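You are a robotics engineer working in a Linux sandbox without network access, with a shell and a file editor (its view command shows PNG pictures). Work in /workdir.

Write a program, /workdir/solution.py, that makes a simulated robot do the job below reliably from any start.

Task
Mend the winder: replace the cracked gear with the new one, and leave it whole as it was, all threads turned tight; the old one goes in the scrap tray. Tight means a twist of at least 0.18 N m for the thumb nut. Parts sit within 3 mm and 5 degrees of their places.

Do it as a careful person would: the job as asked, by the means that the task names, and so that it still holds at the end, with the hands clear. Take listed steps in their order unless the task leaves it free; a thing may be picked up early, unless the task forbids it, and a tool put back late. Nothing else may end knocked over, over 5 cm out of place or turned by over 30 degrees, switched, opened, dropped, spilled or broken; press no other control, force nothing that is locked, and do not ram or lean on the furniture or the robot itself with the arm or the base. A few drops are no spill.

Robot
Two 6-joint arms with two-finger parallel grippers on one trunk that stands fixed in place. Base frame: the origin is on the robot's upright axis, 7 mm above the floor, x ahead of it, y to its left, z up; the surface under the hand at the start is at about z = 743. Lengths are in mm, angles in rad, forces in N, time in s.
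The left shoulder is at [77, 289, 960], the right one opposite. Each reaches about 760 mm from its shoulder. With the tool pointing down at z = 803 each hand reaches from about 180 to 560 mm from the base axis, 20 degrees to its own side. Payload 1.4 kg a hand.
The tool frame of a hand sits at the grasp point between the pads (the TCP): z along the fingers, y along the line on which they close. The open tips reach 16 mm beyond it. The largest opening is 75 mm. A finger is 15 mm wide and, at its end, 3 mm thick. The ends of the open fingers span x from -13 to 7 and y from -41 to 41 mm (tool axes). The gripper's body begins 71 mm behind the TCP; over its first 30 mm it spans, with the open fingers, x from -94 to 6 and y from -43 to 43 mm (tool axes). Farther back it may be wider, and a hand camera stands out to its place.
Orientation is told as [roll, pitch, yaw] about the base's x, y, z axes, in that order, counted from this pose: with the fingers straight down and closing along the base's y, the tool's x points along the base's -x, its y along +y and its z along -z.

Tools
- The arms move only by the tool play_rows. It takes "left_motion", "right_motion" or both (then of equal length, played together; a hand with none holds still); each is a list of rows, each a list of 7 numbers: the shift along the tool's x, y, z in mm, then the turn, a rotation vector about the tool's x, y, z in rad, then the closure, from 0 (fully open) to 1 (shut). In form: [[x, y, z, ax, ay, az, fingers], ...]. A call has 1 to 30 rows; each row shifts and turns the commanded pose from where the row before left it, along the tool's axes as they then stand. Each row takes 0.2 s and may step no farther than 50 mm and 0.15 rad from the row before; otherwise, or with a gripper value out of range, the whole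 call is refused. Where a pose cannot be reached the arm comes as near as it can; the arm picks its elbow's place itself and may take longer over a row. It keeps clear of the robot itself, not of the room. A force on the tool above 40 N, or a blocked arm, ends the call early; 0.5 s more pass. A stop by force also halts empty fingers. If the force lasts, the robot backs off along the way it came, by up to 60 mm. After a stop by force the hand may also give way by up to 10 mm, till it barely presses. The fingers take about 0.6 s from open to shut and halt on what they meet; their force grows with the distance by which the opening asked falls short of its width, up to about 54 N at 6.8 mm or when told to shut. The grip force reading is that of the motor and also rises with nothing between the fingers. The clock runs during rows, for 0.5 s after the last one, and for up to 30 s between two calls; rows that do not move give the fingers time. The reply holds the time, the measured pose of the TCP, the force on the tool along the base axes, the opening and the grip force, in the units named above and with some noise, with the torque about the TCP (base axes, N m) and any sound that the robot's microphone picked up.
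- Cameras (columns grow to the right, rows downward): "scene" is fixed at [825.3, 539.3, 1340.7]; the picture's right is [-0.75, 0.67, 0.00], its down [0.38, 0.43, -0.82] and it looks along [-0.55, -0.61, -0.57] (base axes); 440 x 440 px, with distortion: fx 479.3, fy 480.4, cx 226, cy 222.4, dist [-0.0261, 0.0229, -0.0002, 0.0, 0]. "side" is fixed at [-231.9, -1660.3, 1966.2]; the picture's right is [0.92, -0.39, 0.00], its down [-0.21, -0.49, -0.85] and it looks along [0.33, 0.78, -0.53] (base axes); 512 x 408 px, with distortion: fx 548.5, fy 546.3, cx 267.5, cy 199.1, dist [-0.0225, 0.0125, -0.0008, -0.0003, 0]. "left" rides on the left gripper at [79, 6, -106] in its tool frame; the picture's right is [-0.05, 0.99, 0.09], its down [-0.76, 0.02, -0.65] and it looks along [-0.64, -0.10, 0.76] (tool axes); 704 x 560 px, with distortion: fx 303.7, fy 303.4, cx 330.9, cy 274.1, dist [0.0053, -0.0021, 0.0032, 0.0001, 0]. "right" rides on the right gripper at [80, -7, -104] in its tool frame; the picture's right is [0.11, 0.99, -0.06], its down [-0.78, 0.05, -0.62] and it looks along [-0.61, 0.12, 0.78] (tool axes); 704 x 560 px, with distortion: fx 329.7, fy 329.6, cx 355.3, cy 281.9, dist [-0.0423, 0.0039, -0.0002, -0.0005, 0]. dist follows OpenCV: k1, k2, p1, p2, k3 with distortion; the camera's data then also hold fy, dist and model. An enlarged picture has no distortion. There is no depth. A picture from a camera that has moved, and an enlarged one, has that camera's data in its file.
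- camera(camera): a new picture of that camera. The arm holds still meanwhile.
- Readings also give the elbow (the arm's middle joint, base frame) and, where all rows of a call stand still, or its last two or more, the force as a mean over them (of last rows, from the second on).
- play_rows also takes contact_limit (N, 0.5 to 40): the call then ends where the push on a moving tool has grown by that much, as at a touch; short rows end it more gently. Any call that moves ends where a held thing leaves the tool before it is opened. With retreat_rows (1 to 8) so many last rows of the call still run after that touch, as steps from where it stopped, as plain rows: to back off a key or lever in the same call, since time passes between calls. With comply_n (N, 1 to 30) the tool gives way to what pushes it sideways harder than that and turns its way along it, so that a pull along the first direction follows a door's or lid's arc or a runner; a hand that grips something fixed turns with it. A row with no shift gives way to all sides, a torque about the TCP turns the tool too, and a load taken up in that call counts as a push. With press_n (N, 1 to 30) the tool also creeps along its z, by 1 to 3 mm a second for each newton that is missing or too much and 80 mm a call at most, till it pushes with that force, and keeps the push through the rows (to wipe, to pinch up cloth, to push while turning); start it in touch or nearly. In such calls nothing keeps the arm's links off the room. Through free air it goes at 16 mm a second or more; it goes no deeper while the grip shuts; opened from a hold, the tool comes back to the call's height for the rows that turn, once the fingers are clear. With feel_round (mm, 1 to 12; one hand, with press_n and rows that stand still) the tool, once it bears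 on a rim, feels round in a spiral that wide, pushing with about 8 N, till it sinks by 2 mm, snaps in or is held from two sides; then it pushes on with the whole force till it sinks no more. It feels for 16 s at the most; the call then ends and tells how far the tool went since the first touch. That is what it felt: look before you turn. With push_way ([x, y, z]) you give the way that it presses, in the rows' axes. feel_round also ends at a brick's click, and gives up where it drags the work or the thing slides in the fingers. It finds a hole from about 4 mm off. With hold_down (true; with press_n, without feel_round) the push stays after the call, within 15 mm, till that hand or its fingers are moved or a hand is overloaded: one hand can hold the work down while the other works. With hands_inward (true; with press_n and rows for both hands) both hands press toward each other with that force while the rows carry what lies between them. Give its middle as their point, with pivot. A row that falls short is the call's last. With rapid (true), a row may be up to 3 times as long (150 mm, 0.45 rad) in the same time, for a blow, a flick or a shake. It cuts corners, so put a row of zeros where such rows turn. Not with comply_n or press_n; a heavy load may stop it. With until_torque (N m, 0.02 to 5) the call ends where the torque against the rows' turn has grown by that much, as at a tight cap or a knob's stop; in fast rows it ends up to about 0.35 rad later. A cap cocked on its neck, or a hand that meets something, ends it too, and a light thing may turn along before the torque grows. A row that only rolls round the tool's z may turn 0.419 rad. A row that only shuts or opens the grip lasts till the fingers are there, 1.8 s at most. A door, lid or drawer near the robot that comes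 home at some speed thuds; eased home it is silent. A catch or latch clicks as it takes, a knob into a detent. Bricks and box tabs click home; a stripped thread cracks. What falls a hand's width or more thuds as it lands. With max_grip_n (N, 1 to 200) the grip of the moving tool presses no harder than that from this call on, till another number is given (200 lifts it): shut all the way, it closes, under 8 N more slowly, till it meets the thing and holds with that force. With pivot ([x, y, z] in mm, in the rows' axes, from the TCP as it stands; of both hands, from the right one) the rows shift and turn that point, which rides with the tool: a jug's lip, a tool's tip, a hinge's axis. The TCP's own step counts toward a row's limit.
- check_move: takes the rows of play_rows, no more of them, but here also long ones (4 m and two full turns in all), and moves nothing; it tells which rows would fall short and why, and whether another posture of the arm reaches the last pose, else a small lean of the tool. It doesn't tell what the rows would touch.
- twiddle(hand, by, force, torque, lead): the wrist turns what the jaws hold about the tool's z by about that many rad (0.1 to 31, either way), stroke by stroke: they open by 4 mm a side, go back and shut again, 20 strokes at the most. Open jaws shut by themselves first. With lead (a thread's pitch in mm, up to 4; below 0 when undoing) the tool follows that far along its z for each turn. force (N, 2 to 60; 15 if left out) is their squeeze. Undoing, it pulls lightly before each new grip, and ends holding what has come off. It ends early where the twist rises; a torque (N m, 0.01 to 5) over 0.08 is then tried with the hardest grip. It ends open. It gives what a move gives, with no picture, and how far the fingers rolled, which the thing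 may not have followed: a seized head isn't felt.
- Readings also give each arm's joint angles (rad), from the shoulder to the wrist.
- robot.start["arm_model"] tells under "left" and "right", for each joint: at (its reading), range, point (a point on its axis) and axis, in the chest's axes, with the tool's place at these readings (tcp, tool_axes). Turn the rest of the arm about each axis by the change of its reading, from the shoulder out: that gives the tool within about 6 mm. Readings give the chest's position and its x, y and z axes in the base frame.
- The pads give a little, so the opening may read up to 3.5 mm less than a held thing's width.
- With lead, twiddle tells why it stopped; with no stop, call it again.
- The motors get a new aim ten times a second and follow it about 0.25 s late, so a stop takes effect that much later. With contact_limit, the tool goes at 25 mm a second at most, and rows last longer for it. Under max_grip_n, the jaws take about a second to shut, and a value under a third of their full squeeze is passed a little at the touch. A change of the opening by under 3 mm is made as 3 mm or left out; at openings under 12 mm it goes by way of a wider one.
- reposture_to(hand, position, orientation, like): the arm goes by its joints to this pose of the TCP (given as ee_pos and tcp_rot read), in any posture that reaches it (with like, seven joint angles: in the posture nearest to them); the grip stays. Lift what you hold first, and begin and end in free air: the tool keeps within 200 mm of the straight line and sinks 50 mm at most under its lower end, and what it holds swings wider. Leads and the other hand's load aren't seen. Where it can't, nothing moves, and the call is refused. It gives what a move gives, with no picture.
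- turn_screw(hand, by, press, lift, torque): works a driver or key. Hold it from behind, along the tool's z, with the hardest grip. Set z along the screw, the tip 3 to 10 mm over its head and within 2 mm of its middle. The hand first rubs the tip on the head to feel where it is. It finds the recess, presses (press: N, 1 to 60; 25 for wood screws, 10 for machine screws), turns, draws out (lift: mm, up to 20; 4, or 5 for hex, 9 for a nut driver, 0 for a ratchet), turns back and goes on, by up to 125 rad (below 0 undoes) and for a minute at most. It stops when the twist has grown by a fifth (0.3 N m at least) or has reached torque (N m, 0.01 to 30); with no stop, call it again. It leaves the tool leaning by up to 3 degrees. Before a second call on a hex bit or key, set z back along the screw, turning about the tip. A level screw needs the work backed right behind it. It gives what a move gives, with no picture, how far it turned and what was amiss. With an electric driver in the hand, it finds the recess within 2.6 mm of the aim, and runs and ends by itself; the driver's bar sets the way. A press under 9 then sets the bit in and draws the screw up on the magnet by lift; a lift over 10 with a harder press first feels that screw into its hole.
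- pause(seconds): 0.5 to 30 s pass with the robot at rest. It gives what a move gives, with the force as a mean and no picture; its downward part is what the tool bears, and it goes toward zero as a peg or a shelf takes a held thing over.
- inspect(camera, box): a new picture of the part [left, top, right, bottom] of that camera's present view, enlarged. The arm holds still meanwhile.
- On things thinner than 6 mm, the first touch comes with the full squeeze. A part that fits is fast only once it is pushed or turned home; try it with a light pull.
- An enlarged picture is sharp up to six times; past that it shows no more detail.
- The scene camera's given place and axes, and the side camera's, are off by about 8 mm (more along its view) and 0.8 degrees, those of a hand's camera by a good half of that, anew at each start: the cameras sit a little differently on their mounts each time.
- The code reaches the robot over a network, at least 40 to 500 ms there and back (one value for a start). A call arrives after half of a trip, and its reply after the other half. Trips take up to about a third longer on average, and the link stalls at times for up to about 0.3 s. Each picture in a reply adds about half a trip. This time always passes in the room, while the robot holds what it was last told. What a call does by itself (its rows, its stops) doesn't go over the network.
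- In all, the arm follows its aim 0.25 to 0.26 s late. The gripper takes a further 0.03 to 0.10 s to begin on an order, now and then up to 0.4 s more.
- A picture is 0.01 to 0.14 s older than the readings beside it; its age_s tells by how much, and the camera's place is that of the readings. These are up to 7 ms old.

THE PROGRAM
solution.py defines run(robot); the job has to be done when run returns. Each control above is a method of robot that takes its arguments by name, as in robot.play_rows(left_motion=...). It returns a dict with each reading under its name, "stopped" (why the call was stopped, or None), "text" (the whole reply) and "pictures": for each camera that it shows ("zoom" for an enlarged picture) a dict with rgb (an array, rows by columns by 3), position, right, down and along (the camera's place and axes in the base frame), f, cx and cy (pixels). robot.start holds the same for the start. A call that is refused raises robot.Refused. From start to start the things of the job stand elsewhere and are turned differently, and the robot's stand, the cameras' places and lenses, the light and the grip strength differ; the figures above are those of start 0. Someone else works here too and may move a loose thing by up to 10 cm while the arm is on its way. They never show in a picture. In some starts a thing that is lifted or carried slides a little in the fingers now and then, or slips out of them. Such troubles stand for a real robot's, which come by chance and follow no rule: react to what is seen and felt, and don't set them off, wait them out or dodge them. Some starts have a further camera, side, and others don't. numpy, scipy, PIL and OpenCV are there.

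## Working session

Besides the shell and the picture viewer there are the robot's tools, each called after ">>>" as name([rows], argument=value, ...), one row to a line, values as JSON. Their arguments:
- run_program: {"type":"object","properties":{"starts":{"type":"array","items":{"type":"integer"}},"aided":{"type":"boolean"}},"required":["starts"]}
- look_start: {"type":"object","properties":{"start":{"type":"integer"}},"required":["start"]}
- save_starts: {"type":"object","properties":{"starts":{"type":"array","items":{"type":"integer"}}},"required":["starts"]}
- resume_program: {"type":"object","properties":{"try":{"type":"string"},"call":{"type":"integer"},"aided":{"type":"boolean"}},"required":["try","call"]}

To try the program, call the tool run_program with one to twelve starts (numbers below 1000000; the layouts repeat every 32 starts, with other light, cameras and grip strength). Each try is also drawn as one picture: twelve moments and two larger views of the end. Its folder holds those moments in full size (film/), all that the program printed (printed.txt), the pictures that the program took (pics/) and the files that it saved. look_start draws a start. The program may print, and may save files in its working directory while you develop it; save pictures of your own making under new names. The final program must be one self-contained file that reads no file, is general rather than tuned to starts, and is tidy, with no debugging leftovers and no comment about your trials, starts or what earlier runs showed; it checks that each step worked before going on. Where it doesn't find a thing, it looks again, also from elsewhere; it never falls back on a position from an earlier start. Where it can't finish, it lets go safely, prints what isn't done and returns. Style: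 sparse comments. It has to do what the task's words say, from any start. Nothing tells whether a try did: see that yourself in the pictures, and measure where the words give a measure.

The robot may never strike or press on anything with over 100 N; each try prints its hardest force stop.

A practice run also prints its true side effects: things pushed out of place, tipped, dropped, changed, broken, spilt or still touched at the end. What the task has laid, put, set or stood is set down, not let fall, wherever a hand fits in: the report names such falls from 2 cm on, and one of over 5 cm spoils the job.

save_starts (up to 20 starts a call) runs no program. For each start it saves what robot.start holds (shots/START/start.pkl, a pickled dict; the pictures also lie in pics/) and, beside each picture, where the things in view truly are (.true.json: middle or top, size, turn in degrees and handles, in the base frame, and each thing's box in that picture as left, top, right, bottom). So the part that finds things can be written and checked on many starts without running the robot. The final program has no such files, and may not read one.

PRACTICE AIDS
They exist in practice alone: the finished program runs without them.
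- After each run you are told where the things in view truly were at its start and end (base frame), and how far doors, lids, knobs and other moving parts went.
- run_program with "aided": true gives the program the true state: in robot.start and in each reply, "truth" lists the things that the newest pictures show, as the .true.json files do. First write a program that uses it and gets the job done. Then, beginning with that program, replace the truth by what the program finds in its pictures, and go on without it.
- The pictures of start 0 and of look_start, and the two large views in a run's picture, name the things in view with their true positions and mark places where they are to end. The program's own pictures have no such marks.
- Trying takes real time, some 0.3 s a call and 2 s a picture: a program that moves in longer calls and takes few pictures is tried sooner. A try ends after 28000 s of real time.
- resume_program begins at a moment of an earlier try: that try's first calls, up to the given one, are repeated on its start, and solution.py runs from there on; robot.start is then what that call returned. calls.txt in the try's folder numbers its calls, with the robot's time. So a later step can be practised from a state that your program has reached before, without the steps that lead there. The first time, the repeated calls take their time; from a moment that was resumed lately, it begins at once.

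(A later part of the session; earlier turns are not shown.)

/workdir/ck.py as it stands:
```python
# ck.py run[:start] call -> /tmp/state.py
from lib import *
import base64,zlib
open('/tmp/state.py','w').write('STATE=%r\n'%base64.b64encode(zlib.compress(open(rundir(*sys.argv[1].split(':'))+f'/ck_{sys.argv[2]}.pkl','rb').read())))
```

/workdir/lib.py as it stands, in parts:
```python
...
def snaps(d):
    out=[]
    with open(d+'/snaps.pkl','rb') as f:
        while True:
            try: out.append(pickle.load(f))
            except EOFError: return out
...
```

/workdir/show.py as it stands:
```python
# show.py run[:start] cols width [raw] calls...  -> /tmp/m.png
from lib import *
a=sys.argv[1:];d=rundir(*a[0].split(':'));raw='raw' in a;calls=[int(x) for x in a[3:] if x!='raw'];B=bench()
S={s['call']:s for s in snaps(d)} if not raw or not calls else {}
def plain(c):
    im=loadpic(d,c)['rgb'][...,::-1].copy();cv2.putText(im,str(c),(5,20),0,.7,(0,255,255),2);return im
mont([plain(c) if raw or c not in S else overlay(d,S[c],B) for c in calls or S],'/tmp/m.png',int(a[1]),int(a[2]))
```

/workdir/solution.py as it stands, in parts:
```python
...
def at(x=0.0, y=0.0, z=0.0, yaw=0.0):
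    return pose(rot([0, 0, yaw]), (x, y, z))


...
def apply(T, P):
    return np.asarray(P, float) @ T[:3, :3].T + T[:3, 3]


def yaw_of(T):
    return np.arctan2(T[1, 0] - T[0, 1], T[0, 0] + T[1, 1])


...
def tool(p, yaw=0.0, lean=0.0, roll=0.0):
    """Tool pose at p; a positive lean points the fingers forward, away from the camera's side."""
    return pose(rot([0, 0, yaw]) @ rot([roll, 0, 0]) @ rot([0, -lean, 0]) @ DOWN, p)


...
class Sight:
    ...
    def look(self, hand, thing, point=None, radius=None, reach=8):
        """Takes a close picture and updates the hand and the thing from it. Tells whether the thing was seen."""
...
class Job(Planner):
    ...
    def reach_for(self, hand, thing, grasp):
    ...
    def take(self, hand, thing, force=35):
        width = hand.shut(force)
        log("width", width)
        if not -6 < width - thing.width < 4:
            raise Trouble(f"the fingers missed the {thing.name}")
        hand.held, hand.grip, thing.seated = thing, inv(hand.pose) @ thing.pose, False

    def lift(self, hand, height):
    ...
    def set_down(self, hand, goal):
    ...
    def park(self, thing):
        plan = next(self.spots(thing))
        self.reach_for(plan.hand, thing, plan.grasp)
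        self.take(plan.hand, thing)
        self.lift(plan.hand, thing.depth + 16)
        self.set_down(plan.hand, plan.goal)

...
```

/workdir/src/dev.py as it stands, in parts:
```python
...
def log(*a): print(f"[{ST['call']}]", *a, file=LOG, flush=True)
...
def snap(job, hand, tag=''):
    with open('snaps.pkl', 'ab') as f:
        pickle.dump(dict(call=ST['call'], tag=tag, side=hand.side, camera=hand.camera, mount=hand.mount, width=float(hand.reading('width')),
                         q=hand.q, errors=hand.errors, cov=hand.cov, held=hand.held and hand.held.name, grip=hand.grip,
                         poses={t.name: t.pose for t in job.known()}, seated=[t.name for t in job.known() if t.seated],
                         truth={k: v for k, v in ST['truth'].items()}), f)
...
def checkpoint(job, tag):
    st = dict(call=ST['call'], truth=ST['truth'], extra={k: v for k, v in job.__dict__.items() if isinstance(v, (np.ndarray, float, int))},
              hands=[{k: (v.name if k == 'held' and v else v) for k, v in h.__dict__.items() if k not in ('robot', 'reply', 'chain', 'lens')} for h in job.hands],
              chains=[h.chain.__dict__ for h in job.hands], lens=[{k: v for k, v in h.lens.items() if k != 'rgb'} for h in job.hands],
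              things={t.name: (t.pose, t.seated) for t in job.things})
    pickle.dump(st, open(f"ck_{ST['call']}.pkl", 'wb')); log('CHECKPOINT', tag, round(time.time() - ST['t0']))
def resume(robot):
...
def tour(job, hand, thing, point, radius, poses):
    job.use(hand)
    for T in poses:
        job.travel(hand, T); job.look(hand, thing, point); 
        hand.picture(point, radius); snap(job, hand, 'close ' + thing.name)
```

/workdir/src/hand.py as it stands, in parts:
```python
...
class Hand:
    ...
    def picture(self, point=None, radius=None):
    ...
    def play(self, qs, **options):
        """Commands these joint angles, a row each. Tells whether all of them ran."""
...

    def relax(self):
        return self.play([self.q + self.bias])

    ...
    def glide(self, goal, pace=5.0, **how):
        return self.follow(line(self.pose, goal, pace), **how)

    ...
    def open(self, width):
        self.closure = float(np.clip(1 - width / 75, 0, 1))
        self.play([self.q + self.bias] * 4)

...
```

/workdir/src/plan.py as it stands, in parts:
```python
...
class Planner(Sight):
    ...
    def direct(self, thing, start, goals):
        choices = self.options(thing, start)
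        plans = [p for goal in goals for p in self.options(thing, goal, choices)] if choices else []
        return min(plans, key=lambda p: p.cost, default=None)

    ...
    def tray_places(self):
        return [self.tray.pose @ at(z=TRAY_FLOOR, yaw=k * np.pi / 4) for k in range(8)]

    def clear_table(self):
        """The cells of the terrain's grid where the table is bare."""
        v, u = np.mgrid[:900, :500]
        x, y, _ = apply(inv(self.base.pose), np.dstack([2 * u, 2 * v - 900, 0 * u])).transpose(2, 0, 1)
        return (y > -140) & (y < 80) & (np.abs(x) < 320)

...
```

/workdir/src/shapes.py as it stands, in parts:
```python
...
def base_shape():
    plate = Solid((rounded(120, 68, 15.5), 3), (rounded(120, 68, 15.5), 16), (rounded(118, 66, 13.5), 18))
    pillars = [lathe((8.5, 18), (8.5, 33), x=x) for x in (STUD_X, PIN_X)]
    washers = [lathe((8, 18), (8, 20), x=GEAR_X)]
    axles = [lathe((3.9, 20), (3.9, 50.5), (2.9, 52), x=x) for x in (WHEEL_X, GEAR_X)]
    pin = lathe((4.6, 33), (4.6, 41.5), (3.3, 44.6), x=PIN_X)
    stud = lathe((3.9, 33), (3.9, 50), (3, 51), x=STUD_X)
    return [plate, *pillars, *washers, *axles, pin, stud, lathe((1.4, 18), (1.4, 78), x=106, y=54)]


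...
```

>>> run_program(starts=[0], aided=true)

```text
start 0: the program crashed; ended at 461 s after 177 calls; force stops 0; side effects: none; picture: runs/009_start0/film.png
truly, at the start (base frame, mm): wool winder base middle [425.0, -14.0, 788.0], turned -75.0 degrees; large gear middle [418.0, 13.0, 779.0], turned -75.0 degrees; new gear middle [520.0, -218.0, 759.0], turned -104.0 degrees; gear bridge middle [425.0, -14.0, 780.0], turned -75.0 degrees; crank middle [418.0, 12.0, 805.0], turned -75.0 degrees; winding cone middle [439.0, -67.0, 829.0], turned -75.0 degrees; thumb nut middle [399.0, 85.0, 794.0], turned -75.0 degrees; cracked gear middle [442.0, -66.0, 779.0], turned -75.0 degrees; scrap tray top [442.0, 270.0, 747.0], turned -85.0 degrees; scrap tray middle [442.0, 270.0, 757.0], turned -85.0 degrees; leaflet middle [659.0, 37.0, 876.0], turned -79.0 degrees; pen cap middle [578.0, -317.0, 750.0], turned -46.0 degrees; felt pen middle [622.0, -275.0, 749.0], turned -46.0 degrees; thread take-up lever middle [749.0, 173.0, 1015.0], slid to 0.0 (shut 0.0, open 34.0)
truly, at the end (base frame, mm): wool winder base middle [423.0, -13.0, 788.0], turned -75.0 degrees; large gear middle [417.0, 12.0, 779.0], turned -76.0 degrees; new gear middle [520.0, -218.0, 759.0], turned -104.0 degrees; gear bridge middle [423.0, -13.0, 780.0], turned -75.0 degrees; crank middle [348.0, 158.0, 763.0], turned -72.0 degrees; winding cone middle [414.0, -217.0, 787.0], turned -90.0 degrees; thumb nut middle [389.0, 141.0, 757.0], turned 47.0 degrees; cracked gear middle [441.0, -66.0, 779.0], turned -75.0 degrees; scrap tray top [442.0, 270.0, 747.0], turned -85.0 degrees; scrap tray middle [442.0, 270.0, 757.0], turned -85.0 degrees; leaflet middle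 [659.0, 37.0, 876.0], turned -79.0 degrees; bobbin cover middle [750.0, 163.0, 815.0], slid to 0.0 (shut 0.0, open 32.0); pen cap middle [578.0, -317.0, 750.0], turned -46.0 degrees; bobbin middle [763.0, 165.0, 807.0], turned -79.0 degrees; bobbin tray middle [690.0, 344.0, 749.0], turned -79.0 degrees; felt pen middle [622.0, -275.0, 749.0], turned -46.0 degrees
truly, parts that move: thread take-up lever slides from 0 (shut) to 34 (open) mm: 0 at the start, 0 to 0 on the way, 0 at the end; stitch selector dial turns from 0 (shut) to 180 (open) degrees: 60 at the start, 60 to 60 on the way, 60 at the end; stitch length dial turns from 0 (shut) to 200 (open) degrees: 100 at the start, 100 to 100 on the way, 100 at the end; bobbin cover slides from 0 (shut) to 32 (open) mm: 0 at the start, 0 to 0 on the way, 0 at the end
Traceback (most recent call last):
  File "solution.py", line 1119, in run
    job.park(job.bridge); checkpoint(job, 'bridge parked')
    ~~~~~~~~^^^^^^^^^^^^
  File "solution.py", line 995, in park
    plan = next(self.spots(thing))
StopIteration
```

```bash
cd /workdir && grep -v 'arrive\|settle' $(ls -d runs/* | tail -1)/log.txt | cut -c1-220 | grep -v 'LOOK.*\(cone\|crank\)'
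```

```text
[4] LOOK left winder True W 0.72 [ 1.4  8.5 -5.9  1.9 -0.3  0.4]  [425. -14. 743.] yaw -75.0 tilt 0.0 TRUE [425.0, -14.0] 743.0 yaw -75.0 tilt 0
[8] LOOK right winder True W 0.70 [-4.1  6.1  1.9  1.1  0.   1.6]  [425. -14. 743.] yaw -75.0 tilt 0.0 TRUE [425.0, -14.0] 743.0 yaw -75.0 tilt 0
[13] reach miss [-0.41  1.1  -2.21  0.14  0.22  0.4 ]
[15] reach miss [-1.1  -0.09 -0.07  0.08  0.1   0.04]
[16] width 38.2
[17] lift 0 [ 3.42  2.24 10.3   0.8  -1.25 -0.08]
[21] set down miss [ 1.72  0.44 -3.39  0.23 -0.33  0.22]
[30] reach miss [ 1.17  0.78 -0.7  -0.2   0.17  0.55]
[31] width 29.2
[32] lift 0 [ 2.2  -1.93 10.72 -0.94 -0.99 -0.04]
[36] set down miss [ 1.52 -0.27 -3.43 -0.27 -0.23  0.27]
[40] CHECKPOINT crank off 78
[42] LOOK left thumb nut True W 0.68 [ 1.3  2.1  0.5 -0.1  0.2  0.2] M 0.56 [ 0.  -0.6 -0.6  0.3  0.1 -0.6] [398.6  84.5 784. ] yaw -75.0 tilt 0.0 TRUE [399.0, 85.0] 784.0 yaw -75.0 tilt 0
[44] LOOK left thumb nut True W 0.65 [-0.7 -1.2 -0.1 -0.1  0.1 -0.3] M 0.52 [-0.   0.5  0.1  0.5  0.   2.6] [398.6  84.5 784. ] yaw -75.0 tilt 0.0 TRUE [399.0, 85.0] 784.0 yaw -75.0 tilt 0
[44] reach miss [ 0.05  2.    0.23  0.14 -0.15  0.3 ]
[46] LOOK left thumb nut True W 0.67 [-0.3 -0.3  0.1 -0.1 -0.  -0.1] M 0.55 [-0.   0.6  0.2  0.5  0.2  3.4] [398.6  84.5 784. ] yaw -75.0 tilt 0.0 TRUE [399.0, 85.0] 784.0 yaw -75.0 tilt 0
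[46] reach miss [-0.93  0.62 -0.85 -0.35 -0.03  0.18]
[49] stroke 0 [-4.   -6.33 -0.11 -0.08  0.16 91.07] up [ 0.37  1.09  0.9  -0.03  0.11  0.12] 27.0
[54] stroke 1 [-3.51 -5.52  0.72  0.12  0.34 91.47] up [ 0.1 -0.   0.5  0.   0.   0. ] 27.0
[59] stroke 2 [-2.93 -4.51  0.35  0.09  0.01 91.05] up [-0.11  0.59  1.   -0.07  0.04 -0.01] 27.0
[64] stroke 3 [-4.08 -6.62  0.63  0.07  0.36 91.33] up [ 0.18  0.79  0.6  -0.03  0.11  0.12] 27.0
[67] LOOK left thumb nut True W 0.65 [-0.2 -0.3  0.2 -0.1  0.2 -0.3] M 0.50 [0.1 0.4 0.1 0.6 0.1 3. ] [398.6  84.5 785.3] yaw -75.0 tilt 0.0 TRUE [399.0, 85.0] 785.0 yaw -70.0 tilt 0
[70] stroke 4 [-2.11 -3.47  0.35 -0.11  0.04 91.23] up [ 0.38  0.69  0.9  -0.03  0.12 -0.05] 26.6
[75] stroke 5 [-3.81 -6.56  0.6   0.02  0.12 91.29] up [-0.01  0.39  0.6  -0.03  0.11  0.  ] 27.0
[80] stroke 6 [-3.53 -6.06  0.31  0.05  0.27 91.05] up [-0.3   0.09  0.8  -0.03  0.11  0.06] 27.0
[85] stroke 7 [-3.81 -6.25  0.14  0.14  0.2  91.19] up [-0.2  -0.01  0.9   0.    0.   -0.11] 26.6
[88] LOOK left thumb nut True W 0.66 [ 1.1 -0.3  0.2 -0.1  0.1 -0.4] M 0.55 [-0.2  0.9  0.4  0.7  0.2 -0.1] [398.6  84.5 786.5] yaw -75.0 tilt 0.0 TRUE [398.0, 85.0] 786.0 yaw -64.0 tilt 0
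[91] stroke 8 [-3.78 -4.84  0.38 -0.13  0.11 91.18] up [-0.1   0.29  0.4  -0.    0.    0.  ] 26.6
[96] stroke 9 [-3.86 -6.69  0.22  0.06 -0.13 91.22] up [ 0.19  0.39  0.69 -0.08  0.1  -0.13] 26.6
[101] stroke 10 [-3.86 -6.5   0.44  0.26  0.21 91.16] up [-0.4  -0.01  0.9  -0.02  0.05  0.  ] 26.6
[106] stroke 11 [-3.66 -6.5   0.51  0.06  0.01 91.27] up [-0.11  0.59  0.51 -0.    0.    0.  ] 26.6
[109] LOOK left thumb nut True W 0.69 [ 0.7 -0.1  0.5  0.  -0.  -0.3] M 0.58 [-0.   1.   0.6  0.4 -0.  -3.1] [398.6  84.5 787.8] yaw -75.0 tilt 0.0 TRUE [398.0, 85.0] 788.0 yaw -60.0 tilt 0
[112] stroke 12 [-4.42 -6.67 -0.09 -0.09  0.28 91.24] up [ 0.19  0.39  1.1  -0.    0.    0.  ] 26.6
[117] stroke 13 [-4.5  -7.83  0.17 -0.29 -0.1  91.14] up [ 0.09  0.49  0.7  -0.11 -0.03 -0.03] 26.6
[122] stroke 14 [-5.49 -8.73  0.26 -0.22  0.02 90.57] up [ 0.1   0.19  0.8  -0.    0.    0.  ] 26.6
[127] stroke 15 [-4.79 -7.92  0.21 -0.11 -0.04 90.71] up [ 0.3   0.19  0.7  -0.    0.    0.  ] 26.6
[130] LOOK left thumb nut True W 0.67 [ 1.   0.1  0.3 -0.   0.  -0.3] M 0.55 [ 0.1  0.4  0.1  0.5 -0.1  3.9] [398.6  84.5 789.1] yaw -75.0 tilt 0.0 TRUE [398.0, 85.0] 789.0 yaw -59.0 tilt 0
[133] stroke 16 [-5.41 -8.1  -0.15 -0.54 -0.03 91.  ] up [ 0.39  0.59  0.9  -0.11 -0.03  0.08] 27.0
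[138] stroke 17 [-3.88 -6.55  0.52 -0.36 -0.2  90.72] up [ 0.1   0.19  0.8   0.03 -0.11 -0.  ] 26.6
[143] stroke 18 [-4.87 -8.26  0.58 -0.23 -0.22 90.88] up [ 0.58  0.99  0.8  -0.05 -0.01  0.1 ] 27.0
[148] stroke 19 [-4.96 -8.75 -0.12 -0.43 -0.32 90.78] up [ 0.19  0.49  1.1  -0.11 -0.03 -0.03] 27.0
[151] LOOK left thumb nut True W 0.67 [ 1.2 -0.2  0.1  0.   0.  -0.4] M 0.55 [-0.   0.6  0.3  0.5 -0.   5. ] [398.6  84.5 790.4] yaw -75.0 tilt 0.0 TRUE [397.0, 85.0] 790.0 yaw -58.0 tilt 0
[154] stroke 20 [-4.51 -6.36  0.11 -0.38  0.14 91.17] up [ 0.69  0.89  0.61 -0.    0.    0.06] 27.0
[159] stroke 21 [-5.54 -9.69  0.25  0.04  0.18 91.07] up [ 0.49  0.89  0.8  -0.11 -0.03  0.08] 27.0
[164] stroke 22 [-4.38 -6.6   0.96 -0.51  0.47 91.71] up [-1.22  2.5   8.73 -0.03  0.11  0.23] 27.0
[165] lift 0 [ 3.91 -3.1   6.22 -0.45 -0.8   0.02]
[166] LOOK left thumb nut True W 0.73 [ 0.6 -1.1 -0.6  0.1  0.1 -0.7] M 0.58 [-2.3 -0.2  0.8 -1.1  0.7  2.9] [391.6  89.1 808.8] yaw -72.2 tilt 1.7 TRUE [390.0, 90.0] 808.0 yaw -144.0 tilt 1
[166] CHECKPOINT nut off 459
[169] LOOK left thumb nut True  M 0.53 [-0.6  0.3  0.5  0.1  0.2 -0.5] [359.5 138.8 770.6] yaw -109.4 tilt 0.8 TRUE [359.0, 139.0] 770.0 yaw 179.0 tilt 0
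[170] set down miss [  2.43  -0.12 -16.18   0.46   0.17  -0.09]
[174] LOOK left thumb nut False  M 0.06 [ 2.5 -1.2 -0.9  0.2 -0.  -3.3] [362.4 135.7 756.4] yaw -109.3 tilt 0.0 TRUE [389.0, 141.0] 737.0 yaw 47.0 tilt 90
[176] LOOK left winder True W 0.69 [ 1.7  1.1 -0.4  0.1  0.1 -0.4]  [425. -14. 743.] yaw -75.0 tilt 0.0 TRUE [423.0, -13.0] 743.0 yaw -75.0 tilt 0
[177] CHECKPOINT nut parked 475
```

```bash
cd /workdir && ./py show.py 9 2 704 166 167 169 177; grep 'arrive' runs/009_start0/log.txt | sed -n '1,24p' | cut -c1-150
```

```text
[9]    arrive None [ 1.  -1.   1.  -1.  -0.2 -1. ] [  2.  -1.   2.  -3. -11.  -2.] [ 1.7  0.9 -0.2]
[10]    arrive None [ 1.   1.  -1.  -1.  -0.7  1. ] [ 3.  1.  2. -3. -6.  3.] [0.6 0.2 0.3]
[12]    arrive None [ 1  1  1 -1  1  1] [-0.  8. -3. -2.  4.  3.] [0.6 0.2 0.7]
[14]    arrive None [ 1  1  1 -1  1  1] [ 1. -2.  6. -3.  1. -2.] [-0.2  0.4  0.3]
[17]    arrive cone [-0. -1. -1.  1.  0.  0.] [  0. -18. -10.   2.  -0.  -2.] [-0.4 -0.7 -2.3]
[19]    arrive cone [-1.   1.   1.  -1.   0.2  1. ] [-3. -7. -1.  4.  9.  3.] [ 0.2  0.5 -0.9]
[21]    arrive cone [ 1  1  1 -1  1  1] [ -1.   9.   4. -20.   4.   4.] [0.  0.1 3.6]
[24]    arrive None [ 0.  1.  1. -1. -0. -0.] [-0. -7. -2.  5.  0. -2.] [-0.2 -0.8 -1.5]
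[26]    arrive None [-1.  -1.   1.   1.   0.  -0.6] [-2.  2. -4.  3.  6.  0.] [ 0.7 -0.2  0.3]
[27]    arrive None [-1.  1. -1. -1.  1.  1.] [ 0.  7.  6. -7. -0.  1.] [ 0.5 -0.6  1. ]
[29]    arrive None [ 1  1  1 -1  1  1] [ 3.  5. -5.  0. -2.  3.] [-1.6  1.1  0.3]
[32]    arrive crank [ 0. -1. -1.  1. -0. -0.] [  1. -25.   1.   1.  -2.  -1.] [ 3.7 -2.1 -1.4]
[34]    arrive crank [ 1.   1.   1.  -1.  -0.9 -1. ] [  6.  -6.  -4.   2.  -5. -10.] [-2.6 -0.3 -0.3]
[36]    arrive crank [ 1  1  1 -1  1  1] [  3.  12.   2. -20.  -2.   3.] [-2.3  0.   6.4]
[39]    arrive None [-0.  1.  1. -1.  0.  0.] [ 3. -8.  2.  4. -2. -1.] [-1.6  1.6 -0.5]
[41]    arrive None [-0.7  1.  -1.   1.  -1.  -1. ] [-2. -7.  5. -1. -4. -7.] [-3.4  2.  -0.6]
[43]    arrive None [ 1  1  1 -1  1  1] [-1. -2.  4. -2.  3. -1.] [-0.1 -0.2 -0.4]
[45]    arrive None [ 1  1  1 -1  1  1] [  1.  -3.  10. -10.  -4.   1.] [-1.4  0.2  0. ]
[48]    arrive None [-0.8  1.  -1.   1.   1.   1. ] [-1.  2. -4.  5.  7. 12.] [-1.1  1.2  1. ]
[49]    arrive None [ 0. -1. -1.  1. -0. -0.] [ -3. -21. -16.  36.   2.   1.] [-0.5 -0.4 -7.2]
[51]    arrive None [ 1.  1. -1.  1. -1. -1.] [-0. -1.  4. -2.  3. -9.] [-0.7  0.3  0.1]
[53]    arrive None [-0.8  1.  -1.   1.   1.   1. ] [-3.  0.  2. -4.  6.  6.] [-1.3  0.8  0.9]
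[54]    arrive None [ 0. -1. -1.  1. -0. -0.] [  0. -22. -16.  39.  -0.  -0.] [-1.4  0.4 -6.8]
[56]    arrive None [ 1.  1. -1.  1. -1. -1.] [-0. -2.  5. -0.  3. -8.] [ 1.2 -0.3  0.8]
```

View /tmp/m.png

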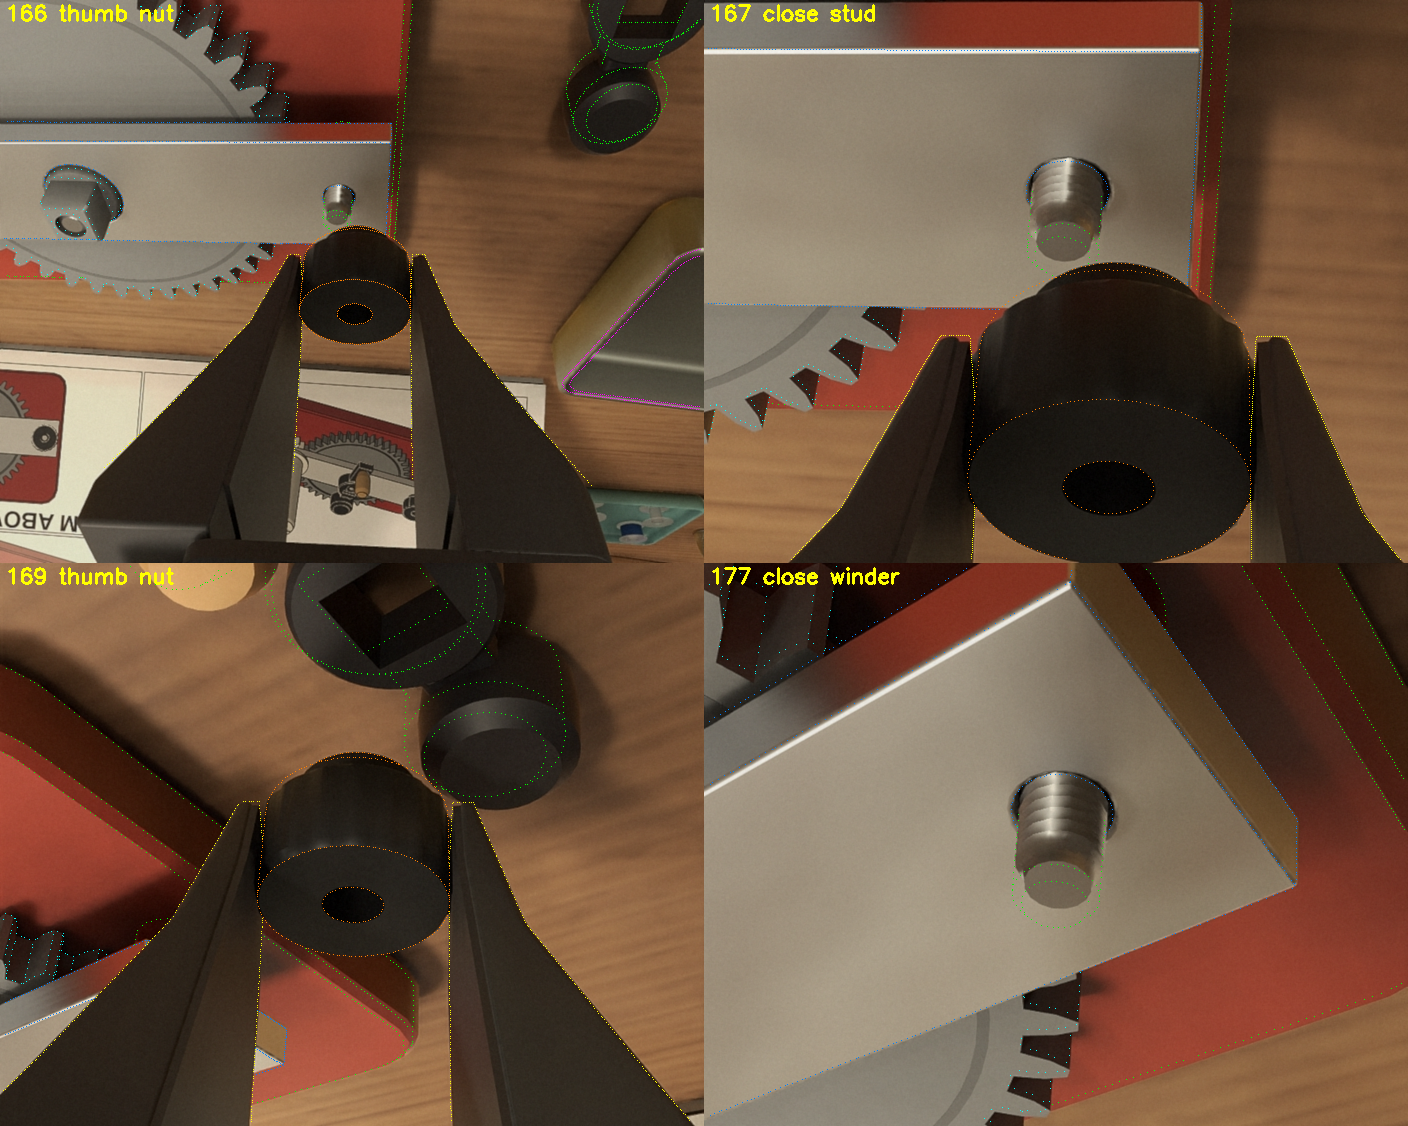

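```bash
cd /workdir
sed -i 's/return (y > -140) & (y < 80)/return (y > -160) \& (y < 95)/' src/plan.py
sed -i 's/stud = lathe((3.9, 33), (3.9, 50), (3, 51), x=STUD_X)/stud = lathe((3.95, 33), (3.95, 47.5), (2.8, 49.7), x=STUD_X)/' src/shapes.py
./py - <<'EOF'
s=open('/workdir/src/hand.py').read()
s=s.replace('''    def relax(self):''','''    def feel_friction(self):
        middle, down, lags = self.q, np.array([1, 1, 1, -1, 1, 1]), []
        for way in (down, -down) * 2:
            path = np.linspace(self.q + way * self.friction, middle + way * (self.friction + 0.035), 9)
            self.play([*path, path[-1]])
            lags.append(path[-1] - self.q)
        self.bias = np.mean(lags, 0)
        self.friction = np.mean(np.abs(lags - self.bias), 0)
        self.relax()

    def relax(self):''')
open('/workdir/src/hand.py','w').write(s)
EOF
cat > exp/e8.py <<'EOF'
def run(robot):
    job = resume(robot); hand = job.hands[0]; nut = job.nut
    W = job.base.pose; y = yaw_of(W) + np.pi / 2
    hand.glide(at(z=50) @ hand.pose)
    for h in job.hands:
        h.feel_friction(); log(h.side, h.friction * 1e3, h.bias * 1e3)
    job.set_down(hand, job.base.pose @ at(-170, 55, 0, -1.0))
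    checkpoint(job, 'nut parked')
    job.park(job.bridge); checkpoint(job, 'bridge parked')
    plan = job.direct(job.old, job.old.pose, job.tray_places())
    job.reach_for(plan.hand, job.old, plan.grasp)
    plan.hand.picture(job.old.middle, 30); snap(job, plan.hand, 'close old')
    job.take(plan.hand, job.old); job.lift(plan.hand, 48)
    job.set_down(plan.hand, plan.goal); checkpoint(job, 'scrapped')
    job.look(plan.hand, job.tray)
    tour(job, job.hands[1], job.base, apply(W, (75, 0, 35)), 40, [tool(apply(W, (70, 20, 110)), y + .1, .45), tool(apply(W, (70, 0, 120)), y + .9, .2)])
    checkpoint(job, 'end')
EOF
./py ck.py 9 166; ./build.sh /tmp/state.py exp/e8.py
```

```text
1124 solution.py
```

>>> resume_program(try="009_start0", call=166, aided=true)

```text
start 0: the program ran to its end; ended at 571 s after 60 calls; force stops 0; side effects: winder bridge on the floor; picture: runs/010_start0/film.png
truly, at the start (base frame, mm): wool winder base middle [425.0, -14.0, 788.0], turned -75.0 degrees; large gear middle [418.0, 13.0, 779.0], turned -75.0 degrees; new gear middle [520.0, -218.0, 759.0], turned -104.0 degrees; gear bridge middle [425.0, -14.0, 780.0], turned -75.0 degrees; crank middle [418.0, 12.0, 805.0], turned -75.0 degrees; winding cone middle [439.0, -67.0, 829.0], turned -75.0 degrees; thumb nut middle [399.0, 85.0, 794.0], turned -75.0 degrees; cracked gear middle [442.0, -66.0, 779.0], turned -75.0 degrees; scrap tray top [442.0, 270.0, 747.0], turned -85.0 degrees; scrap tray middle [442.0, 270.0, 757.0], turned -85.0 degrees; leaflet middle [659.0, 37.0, 876.0], turned -79.0 degrees; pen cap middle [578.0, -317.0, 750.0], turned -46.0 degrees; felt pen middle [622.0, -275.0, 749.0], turned -46.0 degrees; thread take-up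 lever middle [749.0, 173.0, 1015.0], slid to 0.0 (shut 0.0, open 34.0)
truly, at the end (base frame, mm): wool winder base middle [424.0, -13.0, 788.0], turned -75.0 degrees; large gear middle [417.0, 13.0, 779.0], turned -76.0 degrees; new gear middle [520.0, -218.0, 759.0], turned -104.0 degrees; gear bridge middle [413.0, -106.0, -3.0], turned -12.0 degrees; crank middle [341.0, 151.0, 763.0], turned -76.0 degrees; winding cone middle [414.0, -217.0, 787.0], turned -90.0 degrees; thumb nut middle [433.0, 163.0, 753.0], turned 155.0 degrees; cracked gear middle [449.0, 267.0, 763.0], turned -41.0 degrees; scrap tray top [442.0, 270.0, 747.0], turned -85.0 degrees; leaflet middle [659.0, 37.0, 876.0], turned -79.0 degrees; scrap tray middle [442.0, 270.0, 757.0], turned -85.0 degrees; felt pen middle [622.0, -275.0, 749.0], turned -46.0 degrees; pen cap middle [578.0, -317.0, 750.0], turned -46.0 degrees; stitch selector dial middle [792.0, -96.0, 897.0], turned to 60.0 degrees (shut 0.0, open 180.0); fabric swatch middle [576.0, 452.0, 743.0], its own corners [[486.0, 479.0, 743.0], [509.0, 393.0, 743.0], [664.0, 428.0, 743.0], [641.0, 513.0, 743.0]], 100% lying open; stitch length dial middle [786.0, -66.0, 977.0], turned to 100.0 degrees (shut 0.0, open 200.0)
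truly, parts that move: thread take-up lever slides from 0 (shut) to 34 (open) mm: 0 at the start, 0 to 0 on the way, 0 at the end; stitch selector dial turns from 0 (shut) to 180 (open) degrees: 60 at the start, 60 to 60 on the way, 60 at the end; stitch length dial turns from 0 (shut) to 200 (open) degrees: 100 at the start, 100 to 100 on the way, 100 at the end; bobbin cover slides from 0 (shut) to 32 (open) mm: 0 at the start, 0 to 0 on the way, 0 at the end
```

```bash
cd /workdir; grep -v 'arrive None\|settle' $(ls -d runs/* | tail -1)/log.txt | cut -c1-220
```

```text
[168]    arrive thumb nut [ 0. -1. -1.  1. -0. -0.] [  0.   2. -24.  13.   0.   0.] [ 1.5 -2.3 -0.6]
[173] left [ 8.05 27.92 16.62 17.28 17.36 15.13] [ -1.84   3.76 -16.83   6.37   6.37   1.87]
[178] right [ 7.27 19.11 19.99 17.76 20.34 11.14] [-1.49 -4.1  -5.46  1.58  1.    1.61]
[179]    arrive thumb nut [ 1.  1.  1. -1. -1. -1.] [ 1. -4.  8. -8. -3. -7.] [-1.2  0.6 -0.8]
[180] LOOK left thumb nut True  M 0.56 [-0.5  0.7  0.6  0.3  0.2  0.7] [433.6 165.3 751.7] yaw -131.0 tilt 0.8 TRUE [433.0, 164.0] 751.0 yaw 156.0 tilt 0
[181]    arrive thumb nut [ 1  1  1 -1  1  1] [  3.   9.   8. -23.   1.   0.] [0.3 0.1 2.3]
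[181] set down miss [ 1.03  0.98 -4.21 -0.08 -0.38  0.19]
[185] LOOK left thumb nut True  M 0.58 [ 1.4 -1.1 -1.4  0.5  0.1  2.2] [434.5 162.6 742. ] yaw -130.2 tilt 0.5 TRUE [433.0, 163.0] 743.0 yaw 155.0 tilt 0
[185] CHECKPOINT nut parked 525
[187] LOOK left bridge True W 0.75 [ 1.6  0.8 -0.6  0.1 -0.  -0.4] M 0.88 [ 0.2 -1.3 -0.8  0.1  0.   0.2] [425. -14. 776.] yaw -75.0 tilt 0.0 TRUE [423.0, -13.0] 776.0 yaw -75.0 tilt 0
[189] LOOK left bridge True W 0.77 [ 0.4  0.2 -0.  -0.   0.1 -0.3] M 0.88 [-0.1 -0.3 -0.5 -0.  -0.1  0.2] [425. -14. 776.] yaw -75.0 tilt 0.0 TRUE [423.0, -13.0] 776.0 yaw -75.0 tilt 0
[189] reach miss [ 0.89  1.33 -3.62  0.11  0.23 -0.01]
[191] LOOK left bridge True W 0.75 [ 0.9  0.8 -0.1 -0.   0.1 -0. ] M 0.89 [-0.2  0.  -0.4 -0.1 -0.1  0.1] [425. -14. 776.] yaw -75.0 tilt 0.0 TRUE [423.0, -13.0] 776.0 yaw -75.0 tilt 0
[191] reach miss [-1.39  0.55 -0.92 -0.01  0.21  0.09]
[192] width 37.4
[193]    arrive bridge [ 0. -1. -1.  1. -0. -0.] [ -2. -18.  -8.  -0.   4.   1.] [ 2.  -2.2 -2. ]
[193] lift 0 [ 3.69 -3.49 10.2  -0.77 -1.3  -0.02]
[194] LOOK left bridge True W 0.68 [-0.9 -0.8 -1.   0.3  0.1 -0.3] M 0.80 [ 0.6  0.5 -0.7 -0.  -0.4  0.1] [420.6 -10.5 800.2] yaw -75.1 tilt 1.4 TRUE [419.0, -10.0] 798.0 yaw -75.0 tilt 2
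[195]    arrive bridge [-0.1  1.   1.  -1.   0.   0.1] [ 2. -8. -8. -4.  1.  4.] [-2.5  2.6 -1.8]
[196] LOOK left bridge True  M 0.85 [ 0.  -0.1 -0.1 -0.5 -0.2 -0. ] [304.6 -41.3 746.5] yaw -75.1 tilt 0.7 TRUE [304.0, -38.0] 744.0 yaw -75.0 tilt 1
[197]    arrive bridge [ 1  1  1 -1  1  1] [  2.   6.  12. -26.   1.   1.] [ 0.1 -0.1  2.2]
[197] set down miss [ 1.3   0.33 -4.37 -0.35 -0.34  0.21]
[199]    TEXT play_rows ['heard: thud, thud']
[201] LOOK left bridge True  M 0.49 [-7.8 -3.6 -1.4  0.5  0.1 -3.3] [299.1 -49.3 742.2] yaw -78.5 tilt 0.5 TRUE [413.0, -106.0] -7.0 yaw -12.0 tilt 180
[201] CHECKPOINT bridge parked 556
[203] LOOK left cracked gear True W 0.75 [ 0.6  0.4 -0.7  0.2 -0.2 -0.4] M 0.58 [ 0.   0.3  0.3 -0.1 -0.   0.2] [439.2 -67.1 763. ] yaw -73.7 tilt 0.0 TRUE [441.0, -65.0] 763.0 yaw -73.0 tilt 0
[205] LOOK left cracked gear True W 0.72 [ 0.3  0.4  0.2  0.   0.1 -0.2] M 0.53 [ 0.2  0.1  0.  -0.  -0.1  0.2] [439.2 -67.1 763. ] yaw -73.8 tilt 0.0 TRUE [441.0, -65.0] 763.0 yaw -73.0 tilt 0
[205] reach miss [-0.72 -1.38 -3.34  0.14 -0.02 -0.04]
[207] LOOK left cracked gear True W 0.73 [ 0.2  0.3 -0.5  0.   0.1 -0.1] M 0.52 [ 0.3  0.2  0.   0.1 -0.2  0.2] [439.2 -67.1 763. ] yaw -73.7 tilt 0.0 TRUE [441.0, -65.0] 763.0 yaw -73.0 tilt 0
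[207] reach miss [-0.25 -0.39 -0.05 -0.06  0.09  0.06]
[209] width 19.8
[210]    arrive cracked gear [ 0.  -0.8 -1.   1.  -0.  -0. ] [  1.  -1. -29.  18.   1.   1.] [-4.2  3.8 -2.7]
[210] lift 0 [ 2.95 -2.28  8.   -0.45 -0.52  0.07]
[211] LOOK left cracked gear True W 0.81 [-0.3 -0.4 -0.1 -0.  -0.2 -0.1] M 0.50 [0.1 0.8 0.1 0.3 0.  0.9] [436.2 -64.  802.7] yaw -73.0 tilt 1.0 TRUE [438.0, -63.0] 802.0 yaw -73.0 tilt 1
[212]    arrive cracked gear [-0.1  1.   1.  -1.   0.   0.1] [ -7. -23.  15.  -8.  -1.   2.] [ 1.4  0.  -0.8]
[213] LOOK left cracked gear True  M 0.57 [ 0.2  0.   0.2 -0.1 -0.8  0. ] [441.7 273.  749.1] yaw -39.4 tilt 0.2 TRUE [445.0, 274.0] 748.0 yaw -40.0 tilt 1
[214]    arrive cracked gear [ 1  1  1 -1  1  1] [  0.   3.  19. -19.  11.   0.] [-0.5 -0.3  6. ]
[214] set down miss [-3.58  2.29 -4.78  0.63  0.14  0.22]
[218] LOOK left cracked gear True  M 0.62 [ 0.7  1.1  0.1  0.3 -0.1 -0. ] [446.3 267.9 748.2] yaw -40.4 tilt 0.3 TRUE [449.0, 267.0] 747.0 yaw -41.0 tilt 0
[218] CHECKPOINT scrapped 592
[219] LOOK left scrap tray True  M 0.55 [-0.3  1.5  0.1  0.1 -0.1  0.6] [441.7 271.5 743.1] yaw -84.4 tilt 0.1 TRUE [442.0, 270.0] 743.0 yaw -85.0 tilt 0
[222] LOOK right winder True W 0.70 [-1.2  1.1 -0.4  0.1  0.1 -0.5]  [425. -14. 743.] yaw -75.0 tilt 0.0 TRUE [424.0, -13.0] 743.0 yaw -75.0 tilt 0
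[225] LOOK right winder True W 0.66 [ 0.8 -1.2  0.1  0.1  0.2 -0.8]  [425. -14. 743.] yaw -75.0 tilt 0.0 TRUE [424.0, -13.0] 743.0 yaw -75.0 tilt 0
[226] CHECKPOINT end 603
```

```bash
cd /workdir && ./py show.py 10 3 640 194 196 208 211 219 222 223 226 213
```

```text
(no output)
```

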